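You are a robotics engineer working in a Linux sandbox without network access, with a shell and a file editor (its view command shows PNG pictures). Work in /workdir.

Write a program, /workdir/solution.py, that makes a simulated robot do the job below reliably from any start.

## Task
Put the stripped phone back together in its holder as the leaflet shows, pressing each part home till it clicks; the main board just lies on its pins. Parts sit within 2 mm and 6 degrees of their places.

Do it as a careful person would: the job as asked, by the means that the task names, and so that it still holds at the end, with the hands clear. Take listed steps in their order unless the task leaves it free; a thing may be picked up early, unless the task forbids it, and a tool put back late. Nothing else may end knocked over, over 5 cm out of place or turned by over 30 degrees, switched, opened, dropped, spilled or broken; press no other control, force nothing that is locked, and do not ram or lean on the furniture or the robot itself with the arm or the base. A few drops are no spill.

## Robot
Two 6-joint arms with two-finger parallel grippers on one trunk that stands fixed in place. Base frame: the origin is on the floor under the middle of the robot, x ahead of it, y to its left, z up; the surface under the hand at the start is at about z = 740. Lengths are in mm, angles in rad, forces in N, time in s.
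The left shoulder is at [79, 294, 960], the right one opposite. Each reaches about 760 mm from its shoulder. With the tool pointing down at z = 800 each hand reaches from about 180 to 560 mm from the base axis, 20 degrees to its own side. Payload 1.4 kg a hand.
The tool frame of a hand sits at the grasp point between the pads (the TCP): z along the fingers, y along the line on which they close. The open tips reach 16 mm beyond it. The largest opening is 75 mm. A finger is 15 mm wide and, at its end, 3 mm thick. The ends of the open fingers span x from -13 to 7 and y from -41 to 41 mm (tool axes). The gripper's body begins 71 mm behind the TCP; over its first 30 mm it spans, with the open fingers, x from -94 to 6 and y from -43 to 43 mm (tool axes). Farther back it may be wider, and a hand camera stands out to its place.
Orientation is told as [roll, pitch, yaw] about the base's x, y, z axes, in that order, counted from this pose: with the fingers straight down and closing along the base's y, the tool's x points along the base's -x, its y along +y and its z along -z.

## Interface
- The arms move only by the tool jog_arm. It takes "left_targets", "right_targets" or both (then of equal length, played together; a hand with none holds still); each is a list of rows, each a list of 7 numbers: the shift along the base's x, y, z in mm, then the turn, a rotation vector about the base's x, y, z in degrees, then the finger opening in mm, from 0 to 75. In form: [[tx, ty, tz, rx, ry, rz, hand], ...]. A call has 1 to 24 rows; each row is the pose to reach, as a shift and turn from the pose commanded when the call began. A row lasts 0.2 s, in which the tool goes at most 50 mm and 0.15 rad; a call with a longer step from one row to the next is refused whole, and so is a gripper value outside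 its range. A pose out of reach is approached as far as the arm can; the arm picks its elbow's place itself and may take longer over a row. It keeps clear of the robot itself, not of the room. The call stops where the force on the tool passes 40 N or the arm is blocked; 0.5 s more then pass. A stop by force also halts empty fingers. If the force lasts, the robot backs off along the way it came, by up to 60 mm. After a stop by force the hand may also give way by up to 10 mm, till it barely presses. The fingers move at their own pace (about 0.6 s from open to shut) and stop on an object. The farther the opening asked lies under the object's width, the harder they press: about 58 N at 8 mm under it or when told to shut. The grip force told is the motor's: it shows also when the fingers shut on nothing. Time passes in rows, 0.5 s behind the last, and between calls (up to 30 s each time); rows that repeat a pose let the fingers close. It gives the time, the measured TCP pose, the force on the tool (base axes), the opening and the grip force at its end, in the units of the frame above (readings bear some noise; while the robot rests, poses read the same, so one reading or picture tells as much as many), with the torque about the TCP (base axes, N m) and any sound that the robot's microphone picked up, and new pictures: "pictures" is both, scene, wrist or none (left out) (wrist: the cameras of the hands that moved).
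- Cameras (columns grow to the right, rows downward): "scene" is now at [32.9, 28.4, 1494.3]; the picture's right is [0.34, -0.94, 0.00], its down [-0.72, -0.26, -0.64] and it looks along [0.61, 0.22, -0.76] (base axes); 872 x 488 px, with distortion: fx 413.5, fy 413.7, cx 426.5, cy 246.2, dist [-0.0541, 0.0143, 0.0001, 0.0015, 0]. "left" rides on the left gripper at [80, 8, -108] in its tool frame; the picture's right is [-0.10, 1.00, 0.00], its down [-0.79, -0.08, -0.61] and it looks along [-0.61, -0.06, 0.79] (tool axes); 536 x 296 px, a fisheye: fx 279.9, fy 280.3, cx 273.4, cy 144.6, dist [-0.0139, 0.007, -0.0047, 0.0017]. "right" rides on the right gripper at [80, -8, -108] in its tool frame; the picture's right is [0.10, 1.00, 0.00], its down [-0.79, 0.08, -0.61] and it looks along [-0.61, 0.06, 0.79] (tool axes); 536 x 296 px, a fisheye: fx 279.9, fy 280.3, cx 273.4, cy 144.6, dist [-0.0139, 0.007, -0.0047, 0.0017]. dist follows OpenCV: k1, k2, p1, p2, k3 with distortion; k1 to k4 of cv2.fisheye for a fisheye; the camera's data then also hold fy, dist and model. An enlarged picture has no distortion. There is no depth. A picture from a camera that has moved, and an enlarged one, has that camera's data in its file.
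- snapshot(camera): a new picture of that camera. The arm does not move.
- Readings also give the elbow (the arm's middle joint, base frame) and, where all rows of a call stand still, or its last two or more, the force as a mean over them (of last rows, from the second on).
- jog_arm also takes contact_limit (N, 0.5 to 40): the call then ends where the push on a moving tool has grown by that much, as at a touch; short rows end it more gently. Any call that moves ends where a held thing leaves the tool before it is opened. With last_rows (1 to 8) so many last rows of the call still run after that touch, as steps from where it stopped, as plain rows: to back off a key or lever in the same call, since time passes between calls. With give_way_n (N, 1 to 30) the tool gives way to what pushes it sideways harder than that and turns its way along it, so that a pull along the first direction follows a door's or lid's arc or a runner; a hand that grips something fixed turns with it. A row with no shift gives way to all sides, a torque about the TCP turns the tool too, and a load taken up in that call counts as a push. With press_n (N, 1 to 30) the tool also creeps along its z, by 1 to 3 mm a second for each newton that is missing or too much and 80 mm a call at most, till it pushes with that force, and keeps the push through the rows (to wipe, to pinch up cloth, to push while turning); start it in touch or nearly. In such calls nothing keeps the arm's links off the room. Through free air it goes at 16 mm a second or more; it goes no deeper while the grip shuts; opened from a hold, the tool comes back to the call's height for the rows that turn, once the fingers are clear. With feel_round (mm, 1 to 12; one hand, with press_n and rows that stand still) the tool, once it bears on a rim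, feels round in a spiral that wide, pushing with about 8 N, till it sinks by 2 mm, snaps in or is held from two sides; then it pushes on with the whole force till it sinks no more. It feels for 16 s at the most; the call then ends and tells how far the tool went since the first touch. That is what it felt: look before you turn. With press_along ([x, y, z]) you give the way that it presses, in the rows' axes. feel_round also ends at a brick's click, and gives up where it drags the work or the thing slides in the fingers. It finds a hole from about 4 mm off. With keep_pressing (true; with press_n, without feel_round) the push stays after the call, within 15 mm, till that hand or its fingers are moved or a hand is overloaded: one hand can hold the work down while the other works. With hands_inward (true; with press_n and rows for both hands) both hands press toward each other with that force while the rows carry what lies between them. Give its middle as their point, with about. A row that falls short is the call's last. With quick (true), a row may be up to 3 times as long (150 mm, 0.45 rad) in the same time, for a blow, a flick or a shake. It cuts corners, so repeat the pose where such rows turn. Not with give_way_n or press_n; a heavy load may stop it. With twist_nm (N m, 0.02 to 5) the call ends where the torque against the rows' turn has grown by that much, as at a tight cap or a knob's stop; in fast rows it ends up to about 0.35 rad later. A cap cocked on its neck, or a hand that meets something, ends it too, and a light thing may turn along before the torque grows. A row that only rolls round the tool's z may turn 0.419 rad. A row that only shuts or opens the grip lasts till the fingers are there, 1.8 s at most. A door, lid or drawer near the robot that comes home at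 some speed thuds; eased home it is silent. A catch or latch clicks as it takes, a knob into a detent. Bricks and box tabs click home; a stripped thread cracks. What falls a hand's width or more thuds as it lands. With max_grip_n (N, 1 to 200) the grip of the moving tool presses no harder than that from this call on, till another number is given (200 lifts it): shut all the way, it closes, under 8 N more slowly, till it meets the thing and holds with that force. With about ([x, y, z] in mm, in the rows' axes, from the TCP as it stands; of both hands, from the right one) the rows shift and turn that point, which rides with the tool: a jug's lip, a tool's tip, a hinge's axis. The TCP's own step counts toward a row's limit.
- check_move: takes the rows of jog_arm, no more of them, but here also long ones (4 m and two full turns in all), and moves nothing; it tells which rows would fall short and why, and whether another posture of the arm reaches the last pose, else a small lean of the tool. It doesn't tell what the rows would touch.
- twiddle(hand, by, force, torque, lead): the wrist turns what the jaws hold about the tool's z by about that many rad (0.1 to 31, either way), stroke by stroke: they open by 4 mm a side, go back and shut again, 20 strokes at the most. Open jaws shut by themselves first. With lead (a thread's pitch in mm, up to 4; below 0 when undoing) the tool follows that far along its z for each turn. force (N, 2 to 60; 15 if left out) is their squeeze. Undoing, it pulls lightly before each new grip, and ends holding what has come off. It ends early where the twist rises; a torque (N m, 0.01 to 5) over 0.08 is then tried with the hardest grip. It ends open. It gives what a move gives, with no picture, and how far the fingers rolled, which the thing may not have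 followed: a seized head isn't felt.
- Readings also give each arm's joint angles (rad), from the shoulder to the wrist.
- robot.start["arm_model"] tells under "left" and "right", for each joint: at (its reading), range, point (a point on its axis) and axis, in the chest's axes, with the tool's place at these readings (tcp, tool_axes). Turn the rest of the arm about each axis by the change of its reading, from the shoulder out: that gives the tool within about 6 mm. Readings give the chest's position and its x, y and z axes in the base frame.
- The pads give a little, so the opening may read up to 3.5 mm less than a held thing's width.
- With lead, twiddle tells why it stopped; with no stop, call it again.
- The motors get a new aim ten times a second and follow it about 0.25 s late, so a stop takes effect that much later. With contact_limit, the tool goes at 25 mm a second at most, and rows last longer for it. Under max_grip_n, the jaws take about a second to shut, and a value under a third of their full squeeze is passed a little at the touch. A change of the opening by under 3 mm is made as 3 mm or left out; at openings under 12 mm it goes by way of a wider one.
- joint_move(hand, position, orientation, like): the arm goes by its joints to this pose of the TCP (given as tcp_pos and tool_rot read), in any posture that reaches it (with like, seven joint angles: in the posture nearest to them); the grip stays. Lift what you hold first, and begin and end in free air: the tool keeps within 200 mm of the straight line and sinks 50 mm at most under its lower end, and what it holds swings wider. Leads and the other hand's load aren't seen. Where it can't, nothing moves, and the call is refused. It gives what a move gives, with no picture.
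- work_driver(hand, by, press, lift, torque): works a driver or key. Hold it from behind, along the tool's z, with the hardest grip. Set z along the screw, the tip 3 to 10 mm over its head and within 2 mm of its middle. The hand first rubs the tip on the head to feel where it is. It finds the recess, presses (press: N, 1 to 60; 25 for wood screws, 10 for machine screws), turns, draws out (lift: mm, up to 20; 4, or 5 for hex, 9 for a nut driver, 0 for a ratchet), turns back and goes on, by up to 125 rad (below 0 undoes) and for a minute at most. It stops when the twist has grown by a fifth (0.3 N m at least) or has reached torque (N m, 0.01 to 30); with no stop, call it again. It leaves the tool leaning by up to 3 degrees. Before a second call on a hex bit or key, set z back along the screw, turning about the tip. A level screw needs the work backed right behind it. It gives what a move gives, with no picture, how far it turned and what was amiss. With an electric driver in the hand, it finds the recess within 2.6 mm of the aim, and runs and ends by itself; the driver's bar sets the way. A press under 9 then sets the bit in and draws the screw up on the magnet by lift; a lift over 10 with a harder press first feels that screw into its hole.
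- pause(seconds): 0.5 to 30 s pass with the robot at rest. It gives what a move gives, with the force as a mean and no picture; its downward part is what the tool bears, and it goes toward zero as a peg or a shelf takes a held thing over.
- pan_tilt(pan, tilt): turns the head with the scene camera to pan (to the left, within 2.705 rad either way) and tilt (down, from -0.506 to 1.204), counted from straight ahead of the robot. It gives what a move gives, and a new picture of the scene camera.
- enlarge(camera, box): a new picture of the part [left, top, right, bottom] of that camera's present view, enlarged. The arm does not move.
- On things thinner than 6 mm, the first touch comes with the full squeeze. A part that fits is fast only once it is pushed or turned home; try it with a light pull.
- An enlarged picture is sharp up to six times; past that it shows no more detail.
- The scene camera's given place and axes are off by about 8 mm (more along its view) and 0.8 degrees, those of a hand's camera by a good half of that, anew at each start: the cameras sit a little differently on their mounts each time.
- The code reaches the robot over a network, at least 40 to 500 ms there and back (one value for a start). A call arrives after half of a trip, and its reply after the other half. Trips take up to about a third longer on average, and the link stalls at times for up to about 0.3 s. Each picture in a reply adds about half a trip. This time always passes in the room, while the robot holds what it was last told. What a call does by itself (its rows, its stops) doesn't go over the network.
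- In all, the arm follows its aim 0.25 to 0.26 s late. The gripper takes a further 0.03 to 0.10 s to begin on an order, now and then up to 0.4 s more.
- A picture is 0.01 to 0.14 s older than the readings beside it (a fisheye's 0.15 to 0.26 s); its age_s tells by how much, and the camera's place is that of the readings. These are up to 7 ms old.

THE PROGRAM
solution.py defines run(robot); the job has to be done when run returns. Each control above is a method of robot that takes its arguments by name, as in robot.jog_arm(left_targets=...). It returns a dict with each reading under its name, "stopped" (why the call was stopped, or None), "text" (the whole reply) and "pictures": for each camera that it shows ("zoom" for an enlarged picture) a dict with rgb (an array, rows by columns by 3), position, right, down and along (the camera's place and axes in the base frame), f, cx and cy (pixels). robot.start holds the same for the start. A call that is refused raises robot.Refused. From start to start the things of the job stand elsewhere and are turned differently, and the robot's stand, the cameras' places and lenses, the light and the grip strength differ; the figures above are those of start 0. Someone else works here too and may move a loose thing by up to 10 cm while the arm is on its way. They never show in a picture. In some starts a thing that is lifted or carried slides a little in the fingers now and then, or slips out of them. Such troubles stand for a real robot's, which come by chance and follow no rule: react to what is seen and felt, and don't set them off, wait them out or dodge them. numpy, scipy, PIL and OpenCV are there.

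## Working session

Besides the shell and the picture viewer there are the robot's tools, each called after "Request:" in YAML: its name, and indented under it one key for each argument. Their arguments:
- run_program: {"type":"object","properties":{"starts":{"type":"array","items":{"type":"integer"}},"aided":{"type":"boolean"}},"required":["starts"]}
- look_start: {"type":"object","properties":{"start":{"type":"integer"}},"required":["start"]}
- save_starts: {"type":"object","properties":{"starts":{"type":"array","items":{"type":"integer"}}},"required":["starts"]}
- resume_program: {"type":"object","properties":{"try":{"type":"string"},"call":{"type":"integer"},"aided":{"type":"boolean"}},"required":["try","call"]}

Start 0 reads:
time: 0.0
left_tcp_pos: [338.7, 200.4, 968.6]
left_tool_rot: [-0.014, 0.001, -0.009]
left_contact_force: [0.6, 0.7, 0.0]
left_torque: [-0.01, -0.01, 0.02]
left_opening: 75.0
left_gripper_force: 0.1
left_joint angles: [0.293, 0.25, 0.0, 1.588, 1.3, 1.557, 0.284]
left_elbow: [142.1, 275.1, 1216.0]
right_tcp_pos: [280.2, -441.1, 1002.4]
right_tool_rot: [-0.004, 0.002, -0.01]
right_contact_force: [0.3, 0.0, 0.4]
right_torque: [0.0, 0.02, -0.01]
right_opening: 75.0
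right_gripper_force: 0.0
right_joint angles: [-0.49, 0.106, 0.0, 1.625, 1.41, 1.574, -0.48]
right_elbow: [102.1, -322.8, 1223.0]
chest position: [0.0, 0.0, 960.0]
chest axes: [[1.0, 0.0004, 0.0], [-0.0004, 1.0, 0.0], [0.0, 0.0, 1.0]]
head pan, tilt: [0.344, 0.871]
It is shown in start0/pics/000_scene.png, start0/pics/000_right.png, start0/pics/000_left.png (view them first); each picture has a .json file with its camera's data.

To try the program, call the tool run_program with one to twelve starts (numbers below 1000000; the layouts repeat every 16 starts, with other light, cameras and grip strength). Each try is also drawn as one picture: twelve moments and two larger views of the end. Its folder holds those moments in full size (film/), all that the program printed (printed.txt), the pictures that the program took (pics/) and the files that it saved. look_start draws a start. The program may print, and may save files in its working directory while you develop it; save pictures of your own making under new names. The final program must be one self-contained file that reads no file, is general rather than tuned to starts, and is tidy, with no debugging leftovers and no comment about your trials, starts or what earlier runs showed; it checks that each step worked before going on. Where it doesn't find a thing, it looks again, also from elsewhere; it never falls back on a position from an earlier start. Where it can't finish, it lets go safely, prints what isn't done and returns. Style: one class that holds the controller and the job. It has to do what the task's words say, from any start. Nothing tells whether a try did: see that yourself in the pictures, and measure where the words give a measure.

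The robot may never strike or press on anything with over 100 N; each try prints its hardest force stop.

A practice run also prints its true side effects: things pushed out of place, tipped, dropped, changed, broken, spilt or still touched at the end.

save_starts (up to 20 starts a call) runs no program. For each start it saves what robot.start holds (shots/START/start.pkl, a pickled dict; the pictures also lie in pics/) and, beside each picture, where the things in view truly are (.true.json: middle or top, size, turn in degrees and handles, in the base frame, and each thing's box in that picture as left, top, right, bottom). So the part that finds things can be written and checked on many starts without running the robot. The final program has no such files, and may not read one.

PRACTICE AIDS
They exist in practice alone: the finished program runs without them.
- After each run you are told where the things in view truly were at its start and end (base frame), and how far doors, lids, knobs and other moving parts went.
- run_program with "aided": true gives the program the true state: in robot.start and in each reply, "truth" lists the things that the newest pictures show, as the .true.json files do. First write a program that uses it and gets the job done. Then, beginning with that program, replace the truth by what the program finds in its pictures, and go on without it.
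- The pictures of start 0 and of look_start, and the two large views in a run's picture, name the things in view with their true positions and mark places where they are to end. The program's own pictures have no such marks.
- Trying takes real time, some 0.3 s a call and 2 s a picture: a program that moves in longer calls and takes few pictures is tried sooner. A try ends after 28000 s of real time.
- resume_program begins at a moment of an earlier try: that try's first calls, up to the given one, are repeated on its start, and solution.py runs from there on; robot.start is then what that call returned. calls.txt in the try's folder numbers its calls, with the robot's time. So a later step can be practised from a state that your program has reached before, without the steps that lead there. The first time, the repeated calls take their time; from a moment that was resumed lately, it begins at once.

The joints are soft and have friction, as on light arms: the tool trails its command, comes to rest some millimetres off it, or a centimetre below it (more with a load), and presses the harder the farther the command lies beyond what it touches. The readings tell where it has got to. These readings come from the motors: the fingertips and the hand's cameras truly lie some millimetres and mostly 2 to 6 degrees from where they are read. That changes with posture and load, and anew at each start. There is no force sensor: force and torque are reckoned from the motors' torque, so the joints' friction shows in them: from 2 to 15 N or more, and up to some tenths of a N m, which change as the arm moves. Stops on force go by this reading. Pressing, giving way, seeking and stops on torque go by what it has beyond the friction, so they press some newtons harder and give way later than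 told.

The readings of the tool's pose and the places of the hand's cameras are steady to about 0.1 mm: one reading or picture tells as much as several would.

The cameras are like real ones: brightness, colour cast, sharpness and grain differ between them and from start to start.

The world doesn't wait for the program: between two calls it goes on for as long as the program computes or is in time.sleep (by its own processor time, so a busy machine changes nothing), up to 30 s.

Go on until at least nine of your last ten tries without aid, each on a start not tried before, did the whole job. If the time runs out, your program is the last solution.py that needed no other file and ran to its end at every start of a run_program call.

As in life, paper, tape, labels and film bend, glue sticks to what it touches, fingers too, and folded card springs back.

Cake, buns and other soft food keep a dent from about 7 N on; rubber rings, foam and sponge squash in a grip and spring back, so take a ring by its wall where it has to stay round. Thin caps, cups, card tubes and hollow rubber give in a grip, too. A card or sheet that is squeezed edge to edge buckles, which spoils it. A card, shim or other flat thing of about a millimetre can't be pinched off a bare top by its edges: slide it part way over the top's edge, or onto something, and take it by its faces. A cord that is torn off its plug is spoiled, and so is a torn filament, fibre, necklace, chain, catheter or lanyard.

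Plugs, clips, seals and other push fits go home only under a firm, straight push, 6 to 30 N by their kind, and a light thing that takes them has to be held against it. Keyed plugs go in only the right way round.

```bash
cd /workdir; ls -laR . | head -50; cat start0/pics/*.json; nproc; free -g; python3 -c "import cv2,numpy,scipy,sys;print(cv2.__version__,numpy.__version__,scipy.__version__,sys.version)"
```

```text
.:
total 16
drwxr-xr-x  4 agent agent 4096 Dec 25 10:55 .
drwxr-xr-x 22 root  root  4096 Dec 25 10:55 ..
drwxr-xr-x  2 agent agent 4096 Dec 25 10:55 pics
drwxr-xr-x  3 agent agent 4096 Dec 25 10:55 start0

./pics:
total 8
drwxr-xr-x 2 agent agent 4096 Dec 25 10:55 .
drwxr-xr-x 4 agent agent 4096 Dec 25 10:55 ..

./start0:
total 12
drwxr-xr-x 3 agent agent 4096 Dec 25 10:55 .
drwxr-xr-x 4 agent agent 4096 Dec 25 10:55 ..
drwxr-xr-x 2 agent agent 4096 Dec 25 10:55 pics

./start0/pics:
total 1036
drwxr-xr-x 2 agent agent   4096 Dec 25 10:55 .
drwxr-xr-x 3 agent agent   4096 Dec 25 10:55 ..
-rw-r--r-- 1 agent agent    274 Jan  1  1970 000_left.json
-rw-r--r-- 1 agent agent 228098 Jan  1  1970 000_left.png
-rw-r--r-- 1 agent agent    274 Jan  1  1970 000_right.json
-rw-r--r-- 1 agent agent 206100 Jan  1  1970 000_right.png
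-rw-r--r-- 1 agent agent    271 Jan  1  1970 000_scene.json
-rw-r--r-- 1 agent agent 598709 Jan  1  1970 000_scene.png
{"position": [260.0, 211.3, 1076.3], "right": [0.1069, 0.9942, -0.0146], "down": [0.7881, -0.0758, 0.6109], "along": [0.6062, -0.0768, -0.7916], "f": 279.9, "cx": 273.4, "cy": 144.6, "fy": 280.3, "dist": [-0.0139, 0.007, -0.0047, 0.0017], "model": "fisheye", "age_s": 0.218}{"position": [201.0, -446.9, 1109.8], "right": [-0.0858, 0.9963, -0.0025], "down": [0.7893, 0.0696, 0.6101], "along": [0.6079, 0.0503, -0.7924], "f": 279.9, "cx": 273.4, "cy": 144.6, "fy": 280.3, "dist": [-0.0139, 0.007, -0.0047, 0.0017], "model": "fisheye", "age_s": 0.189}{"position": [32.9, 28.4, 1494.3], "right": [0.3382, -0.9411, 0.0], "down": [-0.7194, -0.2585, -0.6447], "along": [0.6067, 0.218, -0.7645], "f": 413.5, "cx": 426.5, "cy": 246.2, "fy": 413.7, "dist": [-0.0541, 0.0143, 0.0001, 0.0015, 0], "model": "radial", "age_s": 0.027}2
               total        used        free      shared  buff/cache   available
Mem:               3           0           3           0           0           3
Swap:              0           0           0
4.12.0 2.3.5 1.16.1 3.13.15 (main, Aug  5 2026, 12:25:43) [GCC 15.3.0]
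```

View /workdir/start0/pics/000_scene.png

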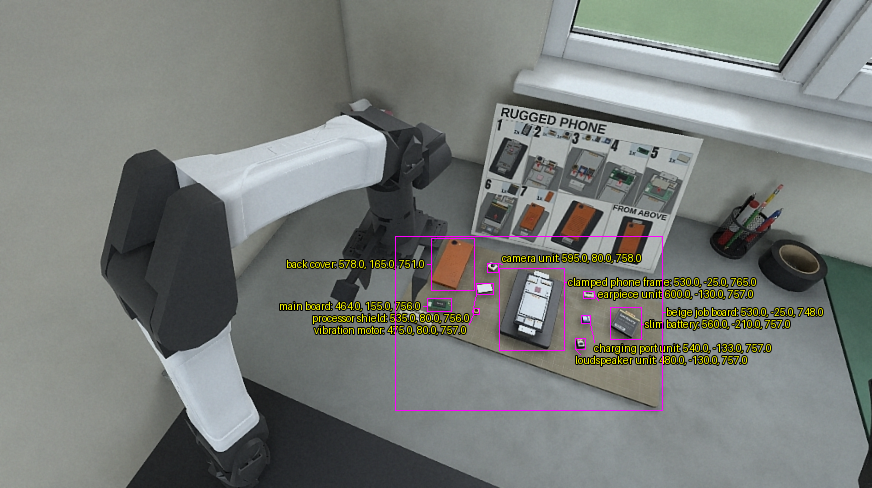

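View /workdir/start0/pics/000_left.png

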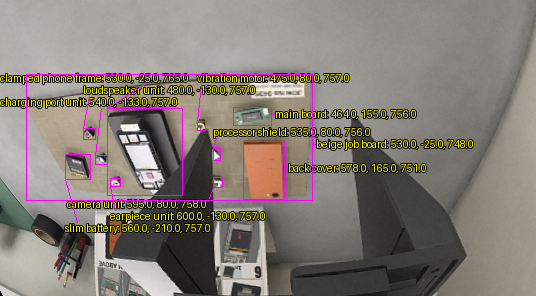

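View /workdir/start0/pics/000_right.png

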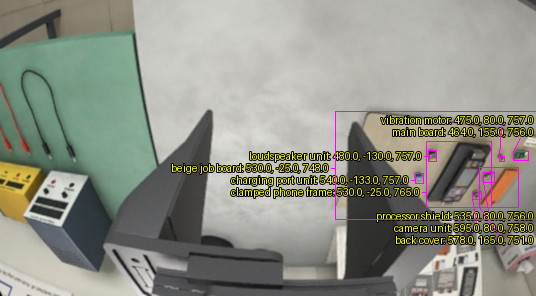

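Request:
save_starts:
  starts: [0,1,2,3,4,5,6,7,8,9,10,11,12,13,14,15]

```text
shots/0: start.pkl, pics/000_scene.true.json, pics/000_right.true.json, pics/000_left.true.json
shots/1: start.pkl, pics/000_scene.true.json, pics/000_right.true.json, pics/000_left.true.json
shots/2: start.pkl, pics/000_scene.true.json, pics/000_right.true.json, pics/000_left.true.json
shots/3: start.pkl, pics/000_scene.true.json, pics/000_right.true.json, pics/000_left.true.json
shots/4: start.pkl, pics/000_scene.true.json, pics/000_right.true.json, pics/000_left.true.json
shots/5: start.pkl, pics/000_scene.true.json, pics/000_right.true.json, pics/000_left.true.json
shots/6: start.pkl, pics/000_scene.true.json, pics/000_right.true.json, pics/000_left.true.json
shots/7: start.pkl, pics/000_scene.true.json, pics/000_right.true.json, pics/000_left.true.json
shots/8: start.pkl, pics/000_scene.true.json, pics/000_right.true.json, pics/000_left.true.json
shots/9: start.pkl, pics/000_scene.true.json, pics/000_right.true.json, pics/000_left.true.json
shots/10: start.pkl, pics/000_scene.true.json, pics/000_right.true.json, pics/000_left.true.json
shots/11: start.pkl, pics/000_scene.true.json, pics/000_right.true.json, pics/000_left.true.json
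shots/12: start.pkl, pics/000_scene.true.json, pics/000_right.true.json, pics/000_left.true.json
shots/13: start.pkl, pics/000_scene.true.json, pics/000_right.true.json, pics/000_left.true.json
shots/14: start.pkl, pics/000_scene.true.json, pics/000_right.true.json, pics/000_left.true.json
shots/15: start.pkl, pics/000_scene.true.json, pics/000_right.true.json, pics/000_left.true.json
```

```bash
cd /workdir; cat > solution.py <<'EOF'
import numpy as np, pickle
from PIL import Image
def run(robot):
    s = robot.start
    print({k:v for k,v in s.items() if k!='pictures'})
    boxes = [[470,95,710,275],[490,115,570,185],[550,120,630,200],[620,130,700,215],[470,175,560,245],[540,190,670,265],[495,262,575,352],[415,232,505,322],[565,280,650,355]]
    for i,b in enumerate(boxes):
        r = robot.enlarge(camera='scene', box=b)
        if i==0: print({k:v for k,v in r.items() if k!='pictures'}); print({k:(v if k!='rgb' else v.shape) for k,v in r['pictures']['zoom'].items()})
EOF
```

```text
(no output)
```

Request:
run_program:
  starts: [0]
  aided: true

```text
start 0: the program ran to its end; ended at 1 s after 9 calls; force stops 0; side effects: none; picture: runs/002_start0/film.png
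truly, at the start (base frame, mm): main board middle [464.0, 155.0, 756.0], turned -80.0 degrees; processor shield middle [535.0, 80.0, 756.0], turned -58.0 degrees; camera unit middle [595.0, 80.0, 758.0], turned -108.0 degrees; earpiece unit middle [600.0, -130.0, 757.0], turned -78.0 degrees; charging port unit middle [540.0, -133.0, 757.0], turned -160.0 degrees; loudspeaker unit middle [480.0, -130.0, 757.0], turned -65.0 degrees; vibration motor middle [475.0, 80.0, 757.0], turned -90.0 degrees; slim battery middle [560.0, -210.0, 757.0], turned -106.0 degrees; back cover middle [578.0, 165.0, 751.0], turned -90.0 degrees; clamped phone frame middle [530.0, -25.0, 765.0], turned -90.0 degrees; beige job board middle [530.0, -25.0, 748.0], turned -90.0 degrees
truly, at the end (base frame, mm): main board middle [464.0, 155.0, 756.0], turned -80.0 degrees; processor shield middle [535.0, 80.0, 756.0], turned -58.0 degrees; camera unit middle [595.0, 80.0, 758.0], turned -108.0 degrees; earpiece unit middle [600.0, -130.0, 757.0], turned -78.0 degrees; charging port unit middle [540.0, -133.0, 757.0], turned -160.0 degrees; loudspeaker unit middle [480.0, -130.0, 757.0], turned -65.0 degrees; vibration motor middle [475.0, 80.0, 757.0], turned -90.0 degrees; slim battery middle [560.0, -210.0, 757.0], turned -106.0 degrees; back cover middle [578.0, 165.0, 751.0], turned -90.0 degrees; clamped phone frame middle [530.0, -25.0, 765.0], turned -90.0 degrees; beige job board middle [530.0, -25.0, 748.0], turned -90.0 degrees
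'point': [[60.0, -300.0, -40.9], [77.7, -309.4, 0.0], [77.7, -309.4, 0.0], [102.3, -322.5, 262.5], [324.1, -441.0, 282.7], [359.0, -459.6, 208.7], [324.1, -441.1, 173.4]], 'axis': [[0.0, 0.0, 1.0], [0.471, 0.8821, 0.0], [0.0, 0.0, 0.0], [0.471, 0.8821, 0.0], [0.471, 0.8821, 0.0], [-0.8821, 0.471, -0.0006], [-0.0009, -0.003, -1.0]], 'slides': [False, False, False, False, False, False, False], 'tcp': [280.0, -441.0, 42.4], 'tool_axes': [[-0.9999, 0.0105, 0.0009], [0.0105, 0.9999, -0.003], [-0.0009, -0.003, -1.0]]}}}
{'stopped': None, 'text': '2.64 times; it has an f, cx and cy of its own', '2.64 times; it has an f, cx and cy of its own': '', 'truth': [{'name': 'main board', 'centre': [464.0, 155.0, 756.0], 'size': [48.0, 22.0, 4.0], 'yaw': -80.0, 'tilt': 0, 'foot_top_z': [754.0, 758.0]}, {'name': 'processor shield', 'centre': [535.0, 80.0, 756.0], 'size': [30.0, 18.0, 4.0], 'yaw': -58.0, 'tilt': 0, 'foot_top_z': [754.0, 758.0]}, {'name': 'camera unit', 'centre': [595.0, 80.0, 758.0], 'size': [18.0, 16.0, 8.0], 'yaw': -108.0, 'tilt': 0, 'foot_top_z': [754.0, 762.0]}, {'name': 'earpiece unit', 'centre': [600.0, -130.0, 757.0], 'size': [20.0, 11.0, 6.0], 'yaw': -78.0, 'tilt': 0, 'foot_top_z': [754.0, 760.0]}, {'name': 'charging port unit', 'centre': [540.0, -133.0, 757.0], 'size': [16.0, 15.0, 6.0], 'yaw': -160.0, 'tilt': 0, 'foot_top_z': [754.0, 760.0]}, {'name': 'loudspeaker unit', 'centre': [480.0, -130.0, 757.0], 'size': [14.0, 17.0, 6.0], 'yaw': -65.0, 'tilt': 0, 'foot_top_z': [754.0, 760.0]}, {'name': 'vibration motor', 'centre': [475.0, 80.0, 757.0], 'size': [12.0, 12.0, 6.0], 'yaw': -90.0, 'tilt': 0, 'foot_top_z': [754.0, 760.0]}, {'name': 'slim battery', 'centre': [560.0, -210.0, 757.0], 'size': [44.0, 52.0, 7.0], 'yaw': -106.0, 'tilt': 0, 'foot_top_z': [754.0, 761.0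]}, {'name': 'back cover', 'centre': [578.0, 165.0, 751.0], 'size': [58.0, 128.0, 10.0], 'yaw': -90.0, 'tilt': 0, 'foot_top_z': [746.0, 756.0]}, {'name': 'clamped phone frame', 'centre': [530.0, -25.0, 765.0], 'size': [100.0, 164.0, 38.0], 'yaw': -90.0, 'tilt': 0, 'foot_top_z': [746.0, 784.0]}, {'name': 'beige job board', 'centre': [530.0, -25.0, 748.0], 'size': [520.0, 240.0, 17.0], 'yaw': -90.0, 'tilt': 0, 'foot_top_z': [740.0, 757.0]}]}
{'position': array([  32.9,   28.3, 1494.3]), 'right': array([ 0.3379, -0.9412,  0.    ]), 'down': array([-0.7195, -0.2583, -0.6447]), 'along': array([ 0.6068,  0.2178, -0.7645]), 'f': 1091.5, 'cx': -5.5, 'cy': 409.7, 'age_s': 0.03, 'rgb': (487, 872, 3)}
```

```bash
cd /workdir; ls -R runs | head -60; cat runs/002_start0/printed.txt; cat runs/002_start0/calls.txt; cat shots/0/pics/000_scene.true.json; ls -R shots/0
```

```text
runs:
002_start0

runs/002_start0:
calls.txt
film
film.png
pics
printed.txt
solution.py

runs/002_start0/film:
00_0s.png
01_0s.png
02_0s.png
03_0s.png
04_0s.png
05_0s.png
06_1s.png
07_1s.png
08_1s.png
09_1s.png
10_1s.png
11_1s.png

runs/002_start0/pics:
000_left.json
000_left.png
000_right.json
000_right.png
000_scene.json
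000_scene.png
001_zoom.json
001_zoom.png
002_zoom.json
002_zoom.png
003_zoom.json
003_zoom.png
004_zoom.json
004_zoom.png
005_zoom.json
005_zoom.png
006_zoom.json
006_zoom.png
007_zoom.json
007_zoom.png
008_zoom.json
008_zoom.png
009_zoom.json
009_zoom.png
{'stopped': None, 'text': 'time: 0.0\nleft_tcp_pos: [338.7, 200.4, 968.6]\nleft_tool_rot: [-0.014, 0.001, -0.009]\nleft_contact_force: [0.6, 0.7, 0.0]\nleft_torque: [-0.01, -0.01, 0.02]\nleft_opening: 75.0\nleft_gripper_force: 0.1\nleft_joint angles: [0.293, 0.25, 0.0, 1.588, 1.3, 1.557, 0.284]\nleft_elbow: [142.1, 275.1, 1216.0]\nright_tcp_pos: [280.2, -441.1, 1002.4]\nright_tool_rot: [-0.004, 0.002, -0.01]\nright_contact_force: [0.3, 0.0, 0.4]\nright_torque: [0.0, 0.02, -0.01]\nright_opening: 75.0\nright_gripper_force: 0.0\nright_joint angles: [-0.49, 0.106, 0.0, 1.625, 1.41, 1.574, -0.48]\nright_elbow: [102.1, -322.8, 1223.0]\nchest position: [0.0, 0.0, 960.0]\nchest axes: [[1.0, 0.0004, 0.0], [-0.0004, 1.0, 0.0], [0.0, 0.0, 1.0]]\nhead pan, tilt: [0.344, 0.871]', 'time': 0.0, 'left_tcp_pos': [338.7, 200.4, 968.6], 'left_tool_rot': [-0.014, 0.001, -0.009], 'left_contact_force': [0.6, 0.7, 0.0], 'left_torque': [-0.01, -0.01, 0.02], 'left_opening': 75.0, 'left_gripper_force': 0.1, 'left_joint angles': [0.293, 0.25, 0.0, 1.588, 1.3, 1.557, 0.284], 'left_elbow': [142.1, 275.1, 1216.0], 'right_tcp_pos': [280.2, -441.1, 1002.4], 'right_tool_rot': [-0.004, 0.002, -0.01], 'right_contact_force': [0.3, 0.0, 0.4], 'right_torque': [0.0, 0.02, -0.01], 'right_opening': 75.0, 'right_gripper_force': 0.0, 'right_joint angles': [-0.49, 0.106, 0.0, 1.625, 1.41, 1.574, -0.48], 'right_elbow': [102.1, -322.8, 1223.0], 'chest position': [0.0, 0.0, 960.0], 'chest axes': [[1.0, 0.0004, 0.0], [-0.0004, 1.0, 0.0], [0.0, 0.0, 1.0]], 'head pan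, tilt': [0.344, 0.871], 'truth': [{'name': 'main board', 'centre': [464.0, 155.0, 756.0], 'size': [48.0, 22.0, 4.0], 'yaw': -80.0, 'tilt': 0, 'foot_top_z': [754.0, 758.0]}, {'name': 'processor shield', 'centre': [535.0, 80.0, 756.0], 'size': [30.0, 18.0, 4.0], 'yaw': -58.0, 'tilt': 0, 'foot_top_z': [754.0, 758.0]}, {'name': 'camera unit', 'centre': [595.0, 80.0, 758.0], 'size': [18.0, 16.0, 8.0], 'yaw': -108.0, 'tilt': 0, 'foot_top_z': [754.0, 762.0]}, {'name': 'earpiece unit', 'centre': [600.0, -130.0, 757.0], 'size': [20.0, 11.0, 6.0], 'yaw': -78.0, 'tilt': 0, 'foot_top_z': [754.0, 760.0]}, {'name': 'charging port unit', 'centre': [540.0, -133.0, 757.0], 'size': [16.0, 15.0, 6.0], 'yaw': -160.0, 'tilt': 0, 'foot_top_z': [754.0, 760.0]}, {'name': 'loudspeaker unit', 'centre': [480.0, -130.0, 757.0], 'size': [14.0, 17.0, 6.0], 'yaw': -65.0, 'tilt': 0, 'foot_top_z': [754.0, 760.0]}, {'name': 'vibration motor', 'centre': [475.0, 80.0, 757.0], 'size': [12.0, 12.0, 6.0], 'yaw': -90.0, 'tilt': 0, 'foot_top_z': [754.0, 760.0]}, {'name': 'slim battery', 'centre': [560.0, -210.0, 757.0], 'size': [44.0, 52.0, 7.0], 'yaw': -106.0, 'tilt': 0, 'foot_top_z': [754.0, 761.0]}, {'name': 'back cover', 'centre': [578.0, 165.0, 751.0], 'size': [58.0, 128.0, 10.0], 'yaw': -90.0, 'tilt': 0, 'foot_top_z': [746.0, 756.0]}, {'name': 'clamped phone frame', 'centre': [530.0, -25.0, 765.0], 'size': [100.0, 164.0, 38.0], 'yaw': -90.0, 'tilt': 0, 'foot_top_z': [746.0, 784.0]}, {'name': 'beige job board', 'centre': [530.0, -25.0, 748.0], 'size': [520.0, 240.0, 17.0], 'yaw': -90.0, 'tilt': 0, 'foot_top_z': [740.0, 757.0]}], 'arm_model': {'left': {'at': [0.29322, 0.24993, 0.0, 1.5886, 1.3001, 1.55631, 0.28484], 'range': [[-2.58309, 3.01942], [-1.53589, 2.05949], [0.0, 0.0], [0.03491, 3.05433], [-1.53589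, 1.53589], [0.03491, 3.10669], [-2.05949, 2.05949]], 'point': [[60.0, 300.0, -40.9], [79.1, 294.2, 0.0], [79.1, 294.2, 0.0], [141.7, 275.3, 255.8], [383.0, 202.4, 248.8], [421.1, 191.0, 174.9], [383.2, 201.9, 139.5]], 'axis': [[0.0, 0.0, -1.0], [0.2891, 0.9573, 0.0], [0.0, 0.0, 0.0], [0.2891, 0.9573, 0.0], [0.2891, 0.9573, 0.0], [0.9573, -0.2891, 0.0029], [0.0014, 0.0148, 0.9999]], 'slides': [False, False, False, False, False, False, False], 'tcp': [339.0, 200.3, 8.6], 'tool_axes': [[-1.0, 0.0085, 0.0013], [0.0085, 0.9999, -0.0148], [-0.0014, -0.0148, -0.9999]]}, 'right': {'at': [-0.49044, 0.10594, 0.0, 1.62508, 1.41005, 1.57394, -0.47997], 'range': [[-2.58309, 3.01942], [-1.53589, 2.05949], [0.0, 0.0], [0.03491, 3.05433], [-1.53589, 1.53589], [0.03491, 3.10669], [-2.05949, 2.05949]], 'point': [[60.0, -300.0, -40.9], [77.7, -309.4, 0.0], [77.7, -309.4, 0.0], [102.3, -322.5, 262.5], [324.1, -441.0, 282.7], [359.0, -459.6, 208.7], [324.1, -441.1, 173.4]], 'axis': [[0.0, 0.0, 1.0], [0.471, 0.8821, 0.0], [0.0, 0.0, 0.0], [0.471, 0.8821, 0.0], [0.471, 0.8821, 0.0], [-0.8821, 0.471, -0.0006], [-0.0009, -0.003, -1.0]], 'slides': [False, False, False, False, False, False, False], 'tcp': [280.0, -441.0, 42.4], 'tool_axes': [[-0.9999, 0.0105, 0.0009], [0.0105, 0.9999, -0.003], [-0.0009, -0.003, -1.0]]}}}
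{'stopped': None, 'text': '2.64 times; it has an f, cx and cy of its own', '2.64 times; it has an f, cx and cy of its own': '', 'truth': [{'name': 'main board', 'centre': [464.0, 155.0, 756.0], 'size': [48.0, 22.0, 4.0], 'yaw': -80.0, 'tilt': 0, 'foot_top_z': [754.0, 758.0]}, {'name': 'processor shield', 'centre': [535.0, 80.0, 756.0], 'size': [30.0, 18.0, 4.0], 'yaw': -58.0, 'tilt': 0, 'foot_top_z': [754.0, 758.0]}, {'name': 'camera unit', 'centre': [595.0, 80.0, 758.0], 'size': [18.0, 16.0, 8.0], 'yaw': -108.0, 'tilt': 0, 'foot_top_z': [754.0, 762.0]}, {'name': 'earpiece unit', 'centre': [600.0, -130.0, 757.0], 'size': [20.0, 11.0, 6.0], 'yaw': -78.0, 'tilt': 0, 'foot_top_z': [754.0, 760.0]}, {'name': 'charging port unit', 'centre': [540.0, -133.0, 757.0], 'size': [16.0, 15.0, 6.0], 'yaw': -160.0, 'tilt': 0, 'foot_top_z': [754.0, 760.0]}, {'name': 'loudspeaker unit', 'centre': [480.0, -130.0, 757.0], 'size': [14.0, 17.0, 6.0], 'yaw': -65.0, 'tilt': 0, 'foot_top_z': [754.0, 760.0]}, {'name': 'vibration motor', 'centre': [475.0, 80.0, 757.0], 'size': [12.0, 12.0, 6.0], 'yaw': -90.0, 'tilt': 0, 'foot_top_z': [754.0, 760.0]}, {'name': 'slim battery', 'centre': [560.0, -210.0, 757.0], 'size': [44.0, 52.0, 7.0], 'yaw': -106.0, 'tilt': 0, 'foot_top_z': [754.0, 761.0]}, {'name': 'back cover', 'centre': [578.0, 165.0, 751.0], 'size': [58.0, 128.0, 10.0], 'yaw': -90.0, 'tilt': 0, 'foot_top_z': [746.0, 756.0]}, {'name': 'clamped phone frame', 'centre': [530.0, -25.0, 765.0], 'size': [100.0, 164.0, 38.0], 'yaw': -90.0, 'tilt': 0, 'foot_top_z': [746.0, 784.0]}, {'name': 'beige job board', 'centre': [530.0, -25.0, 748.0], 'size': [520.0, 240.0, 17.0], 'yaw': -90.0, 'tilt': 0, 'foot_top_z': [740.0, 757.0]}]}
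{'position': array([  32.9,   28.3, 1494.3]), 'right': array([ 0.3379, -0.9412,  0.    ]), 'down': array([-0.7195, -0.2583, -0.6447]), 'along': array([ 0.6068,  0.2178, -0.7645]), 'f': 1091.5, 'cx': -5.5, 'cy': 409.7, 'age_s': 0.03, 'rgb': (487, 872, 3)}
1 0.1 s enlarge
2 0.2 s enlarge
3 0.4 s enlarge
4 0.5 s enlarge
5 0.6 s enlarge
6 0.8 s enlarge
7 0.9 s enlarge
8 1.1 s enlarge
9 1.2 s enlarge
{"time_s": 0.0, "things": [{"name": "main board", "centre": [464.0, 155.0, 756.0], "size": [48.0, 22.0, 4.0], "yaw": -80.0, "tilt": 0, "foot_top_z": [754.0, 758.0], "box": [427, 298, 451, 311]}, {"name": "processor shield", "centre": [535.0, 80.0, 756.0], "size": [30.0, 18.0, 4.0], "yaw": -58.0, "tilt": 0, "foot_top_z": [754.0, 758.0], "box": [476, 283, 493, 294]}, {"name": "camera unit", "centre": [595.0, 80.0, 758.0], "size": [18.0, 16.0, 8.0], "yaw": -108.0, "tilt": 0, "foot_top_z": [754.0, 762.0], "box": [487, 263, 498, 272]}, {"name": "earpiece unit", "centre": [600.0, -130.0, 757.0], "size": [20.0, 11.0, 6.0], "yaw": -78.0, "tilt": 0, "foot_top_z": [754.0, 760.0], "box": [583, 291, 594, 298]}, {"name": "charging port unit", "centre": [540.0, -133.0, 757.0], "size": [16.0, 15.0, 6.0], "yaw": -160.0, "tilt": 0, "foot_top_z": [754.0, 760.0], "box": [581, 315, 590, 323]}, {"name": "loudspeaker unit", "centre": [480.0, -130.0, 757.0], "size": [14.0, 17.0, 6.0], "yaw": -65.0, "tilt": 0, "foot_top_z": [754.0, 760.0], "box": [575, 338, 585, 349]}, {"name": "vibration motor", "centre": [475.0, 80.0, 757.0], "size": [12.0, 12.0, 6.0], "yaw": -90.0, "tilt": 0, "foot_top_z": [754.0, 760.0], "box": [473, 308, 479, 314]}, {"name": "slim battery", "centre": [560.0, -210.0, 757.0], "size": [44.0, 52.0, 7.0], "yaw": -106.0, "tilt": 0, "foot_top_z": [754.0, 761.0], "box": [610, 307, 641, 339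]}, {"name": "back cover", "centre": [578.0, 165.0, 751.0], "size": [58.0, 128.0, 10.0], "yaw": -90.0, "tilt": 0, "foot_top_z": [746.0, 756.0], "box": [431, 238, 474, 290]}, {"name": "clamped phone frame", "centre": [530.0, -25.0, 765.0], "size": [100.0, 164.0, 38.0], "yaw": -90.0, "tilt": 0, "foot_top_z": [746.0, 784.0], "box": [499, 268, 564, 350]}, {"name": "beige job board", "centre": [530.0, -25.0, 748.0], "size": [520.0, 240.0, 17.0], "yaw": -90.0, "tilt": 0, "foot_top_z": [740.0, 757.0], "box": [395, 236, 662, 410]}]}shots/0:
pics
start.pkl

shots/0/pics:
000_left.json
000_left.png
000_left.true.json
000_right.json
000_right.png
000_right.true.json
000_scene.json
000_scene.png
000_scene.true.json
```

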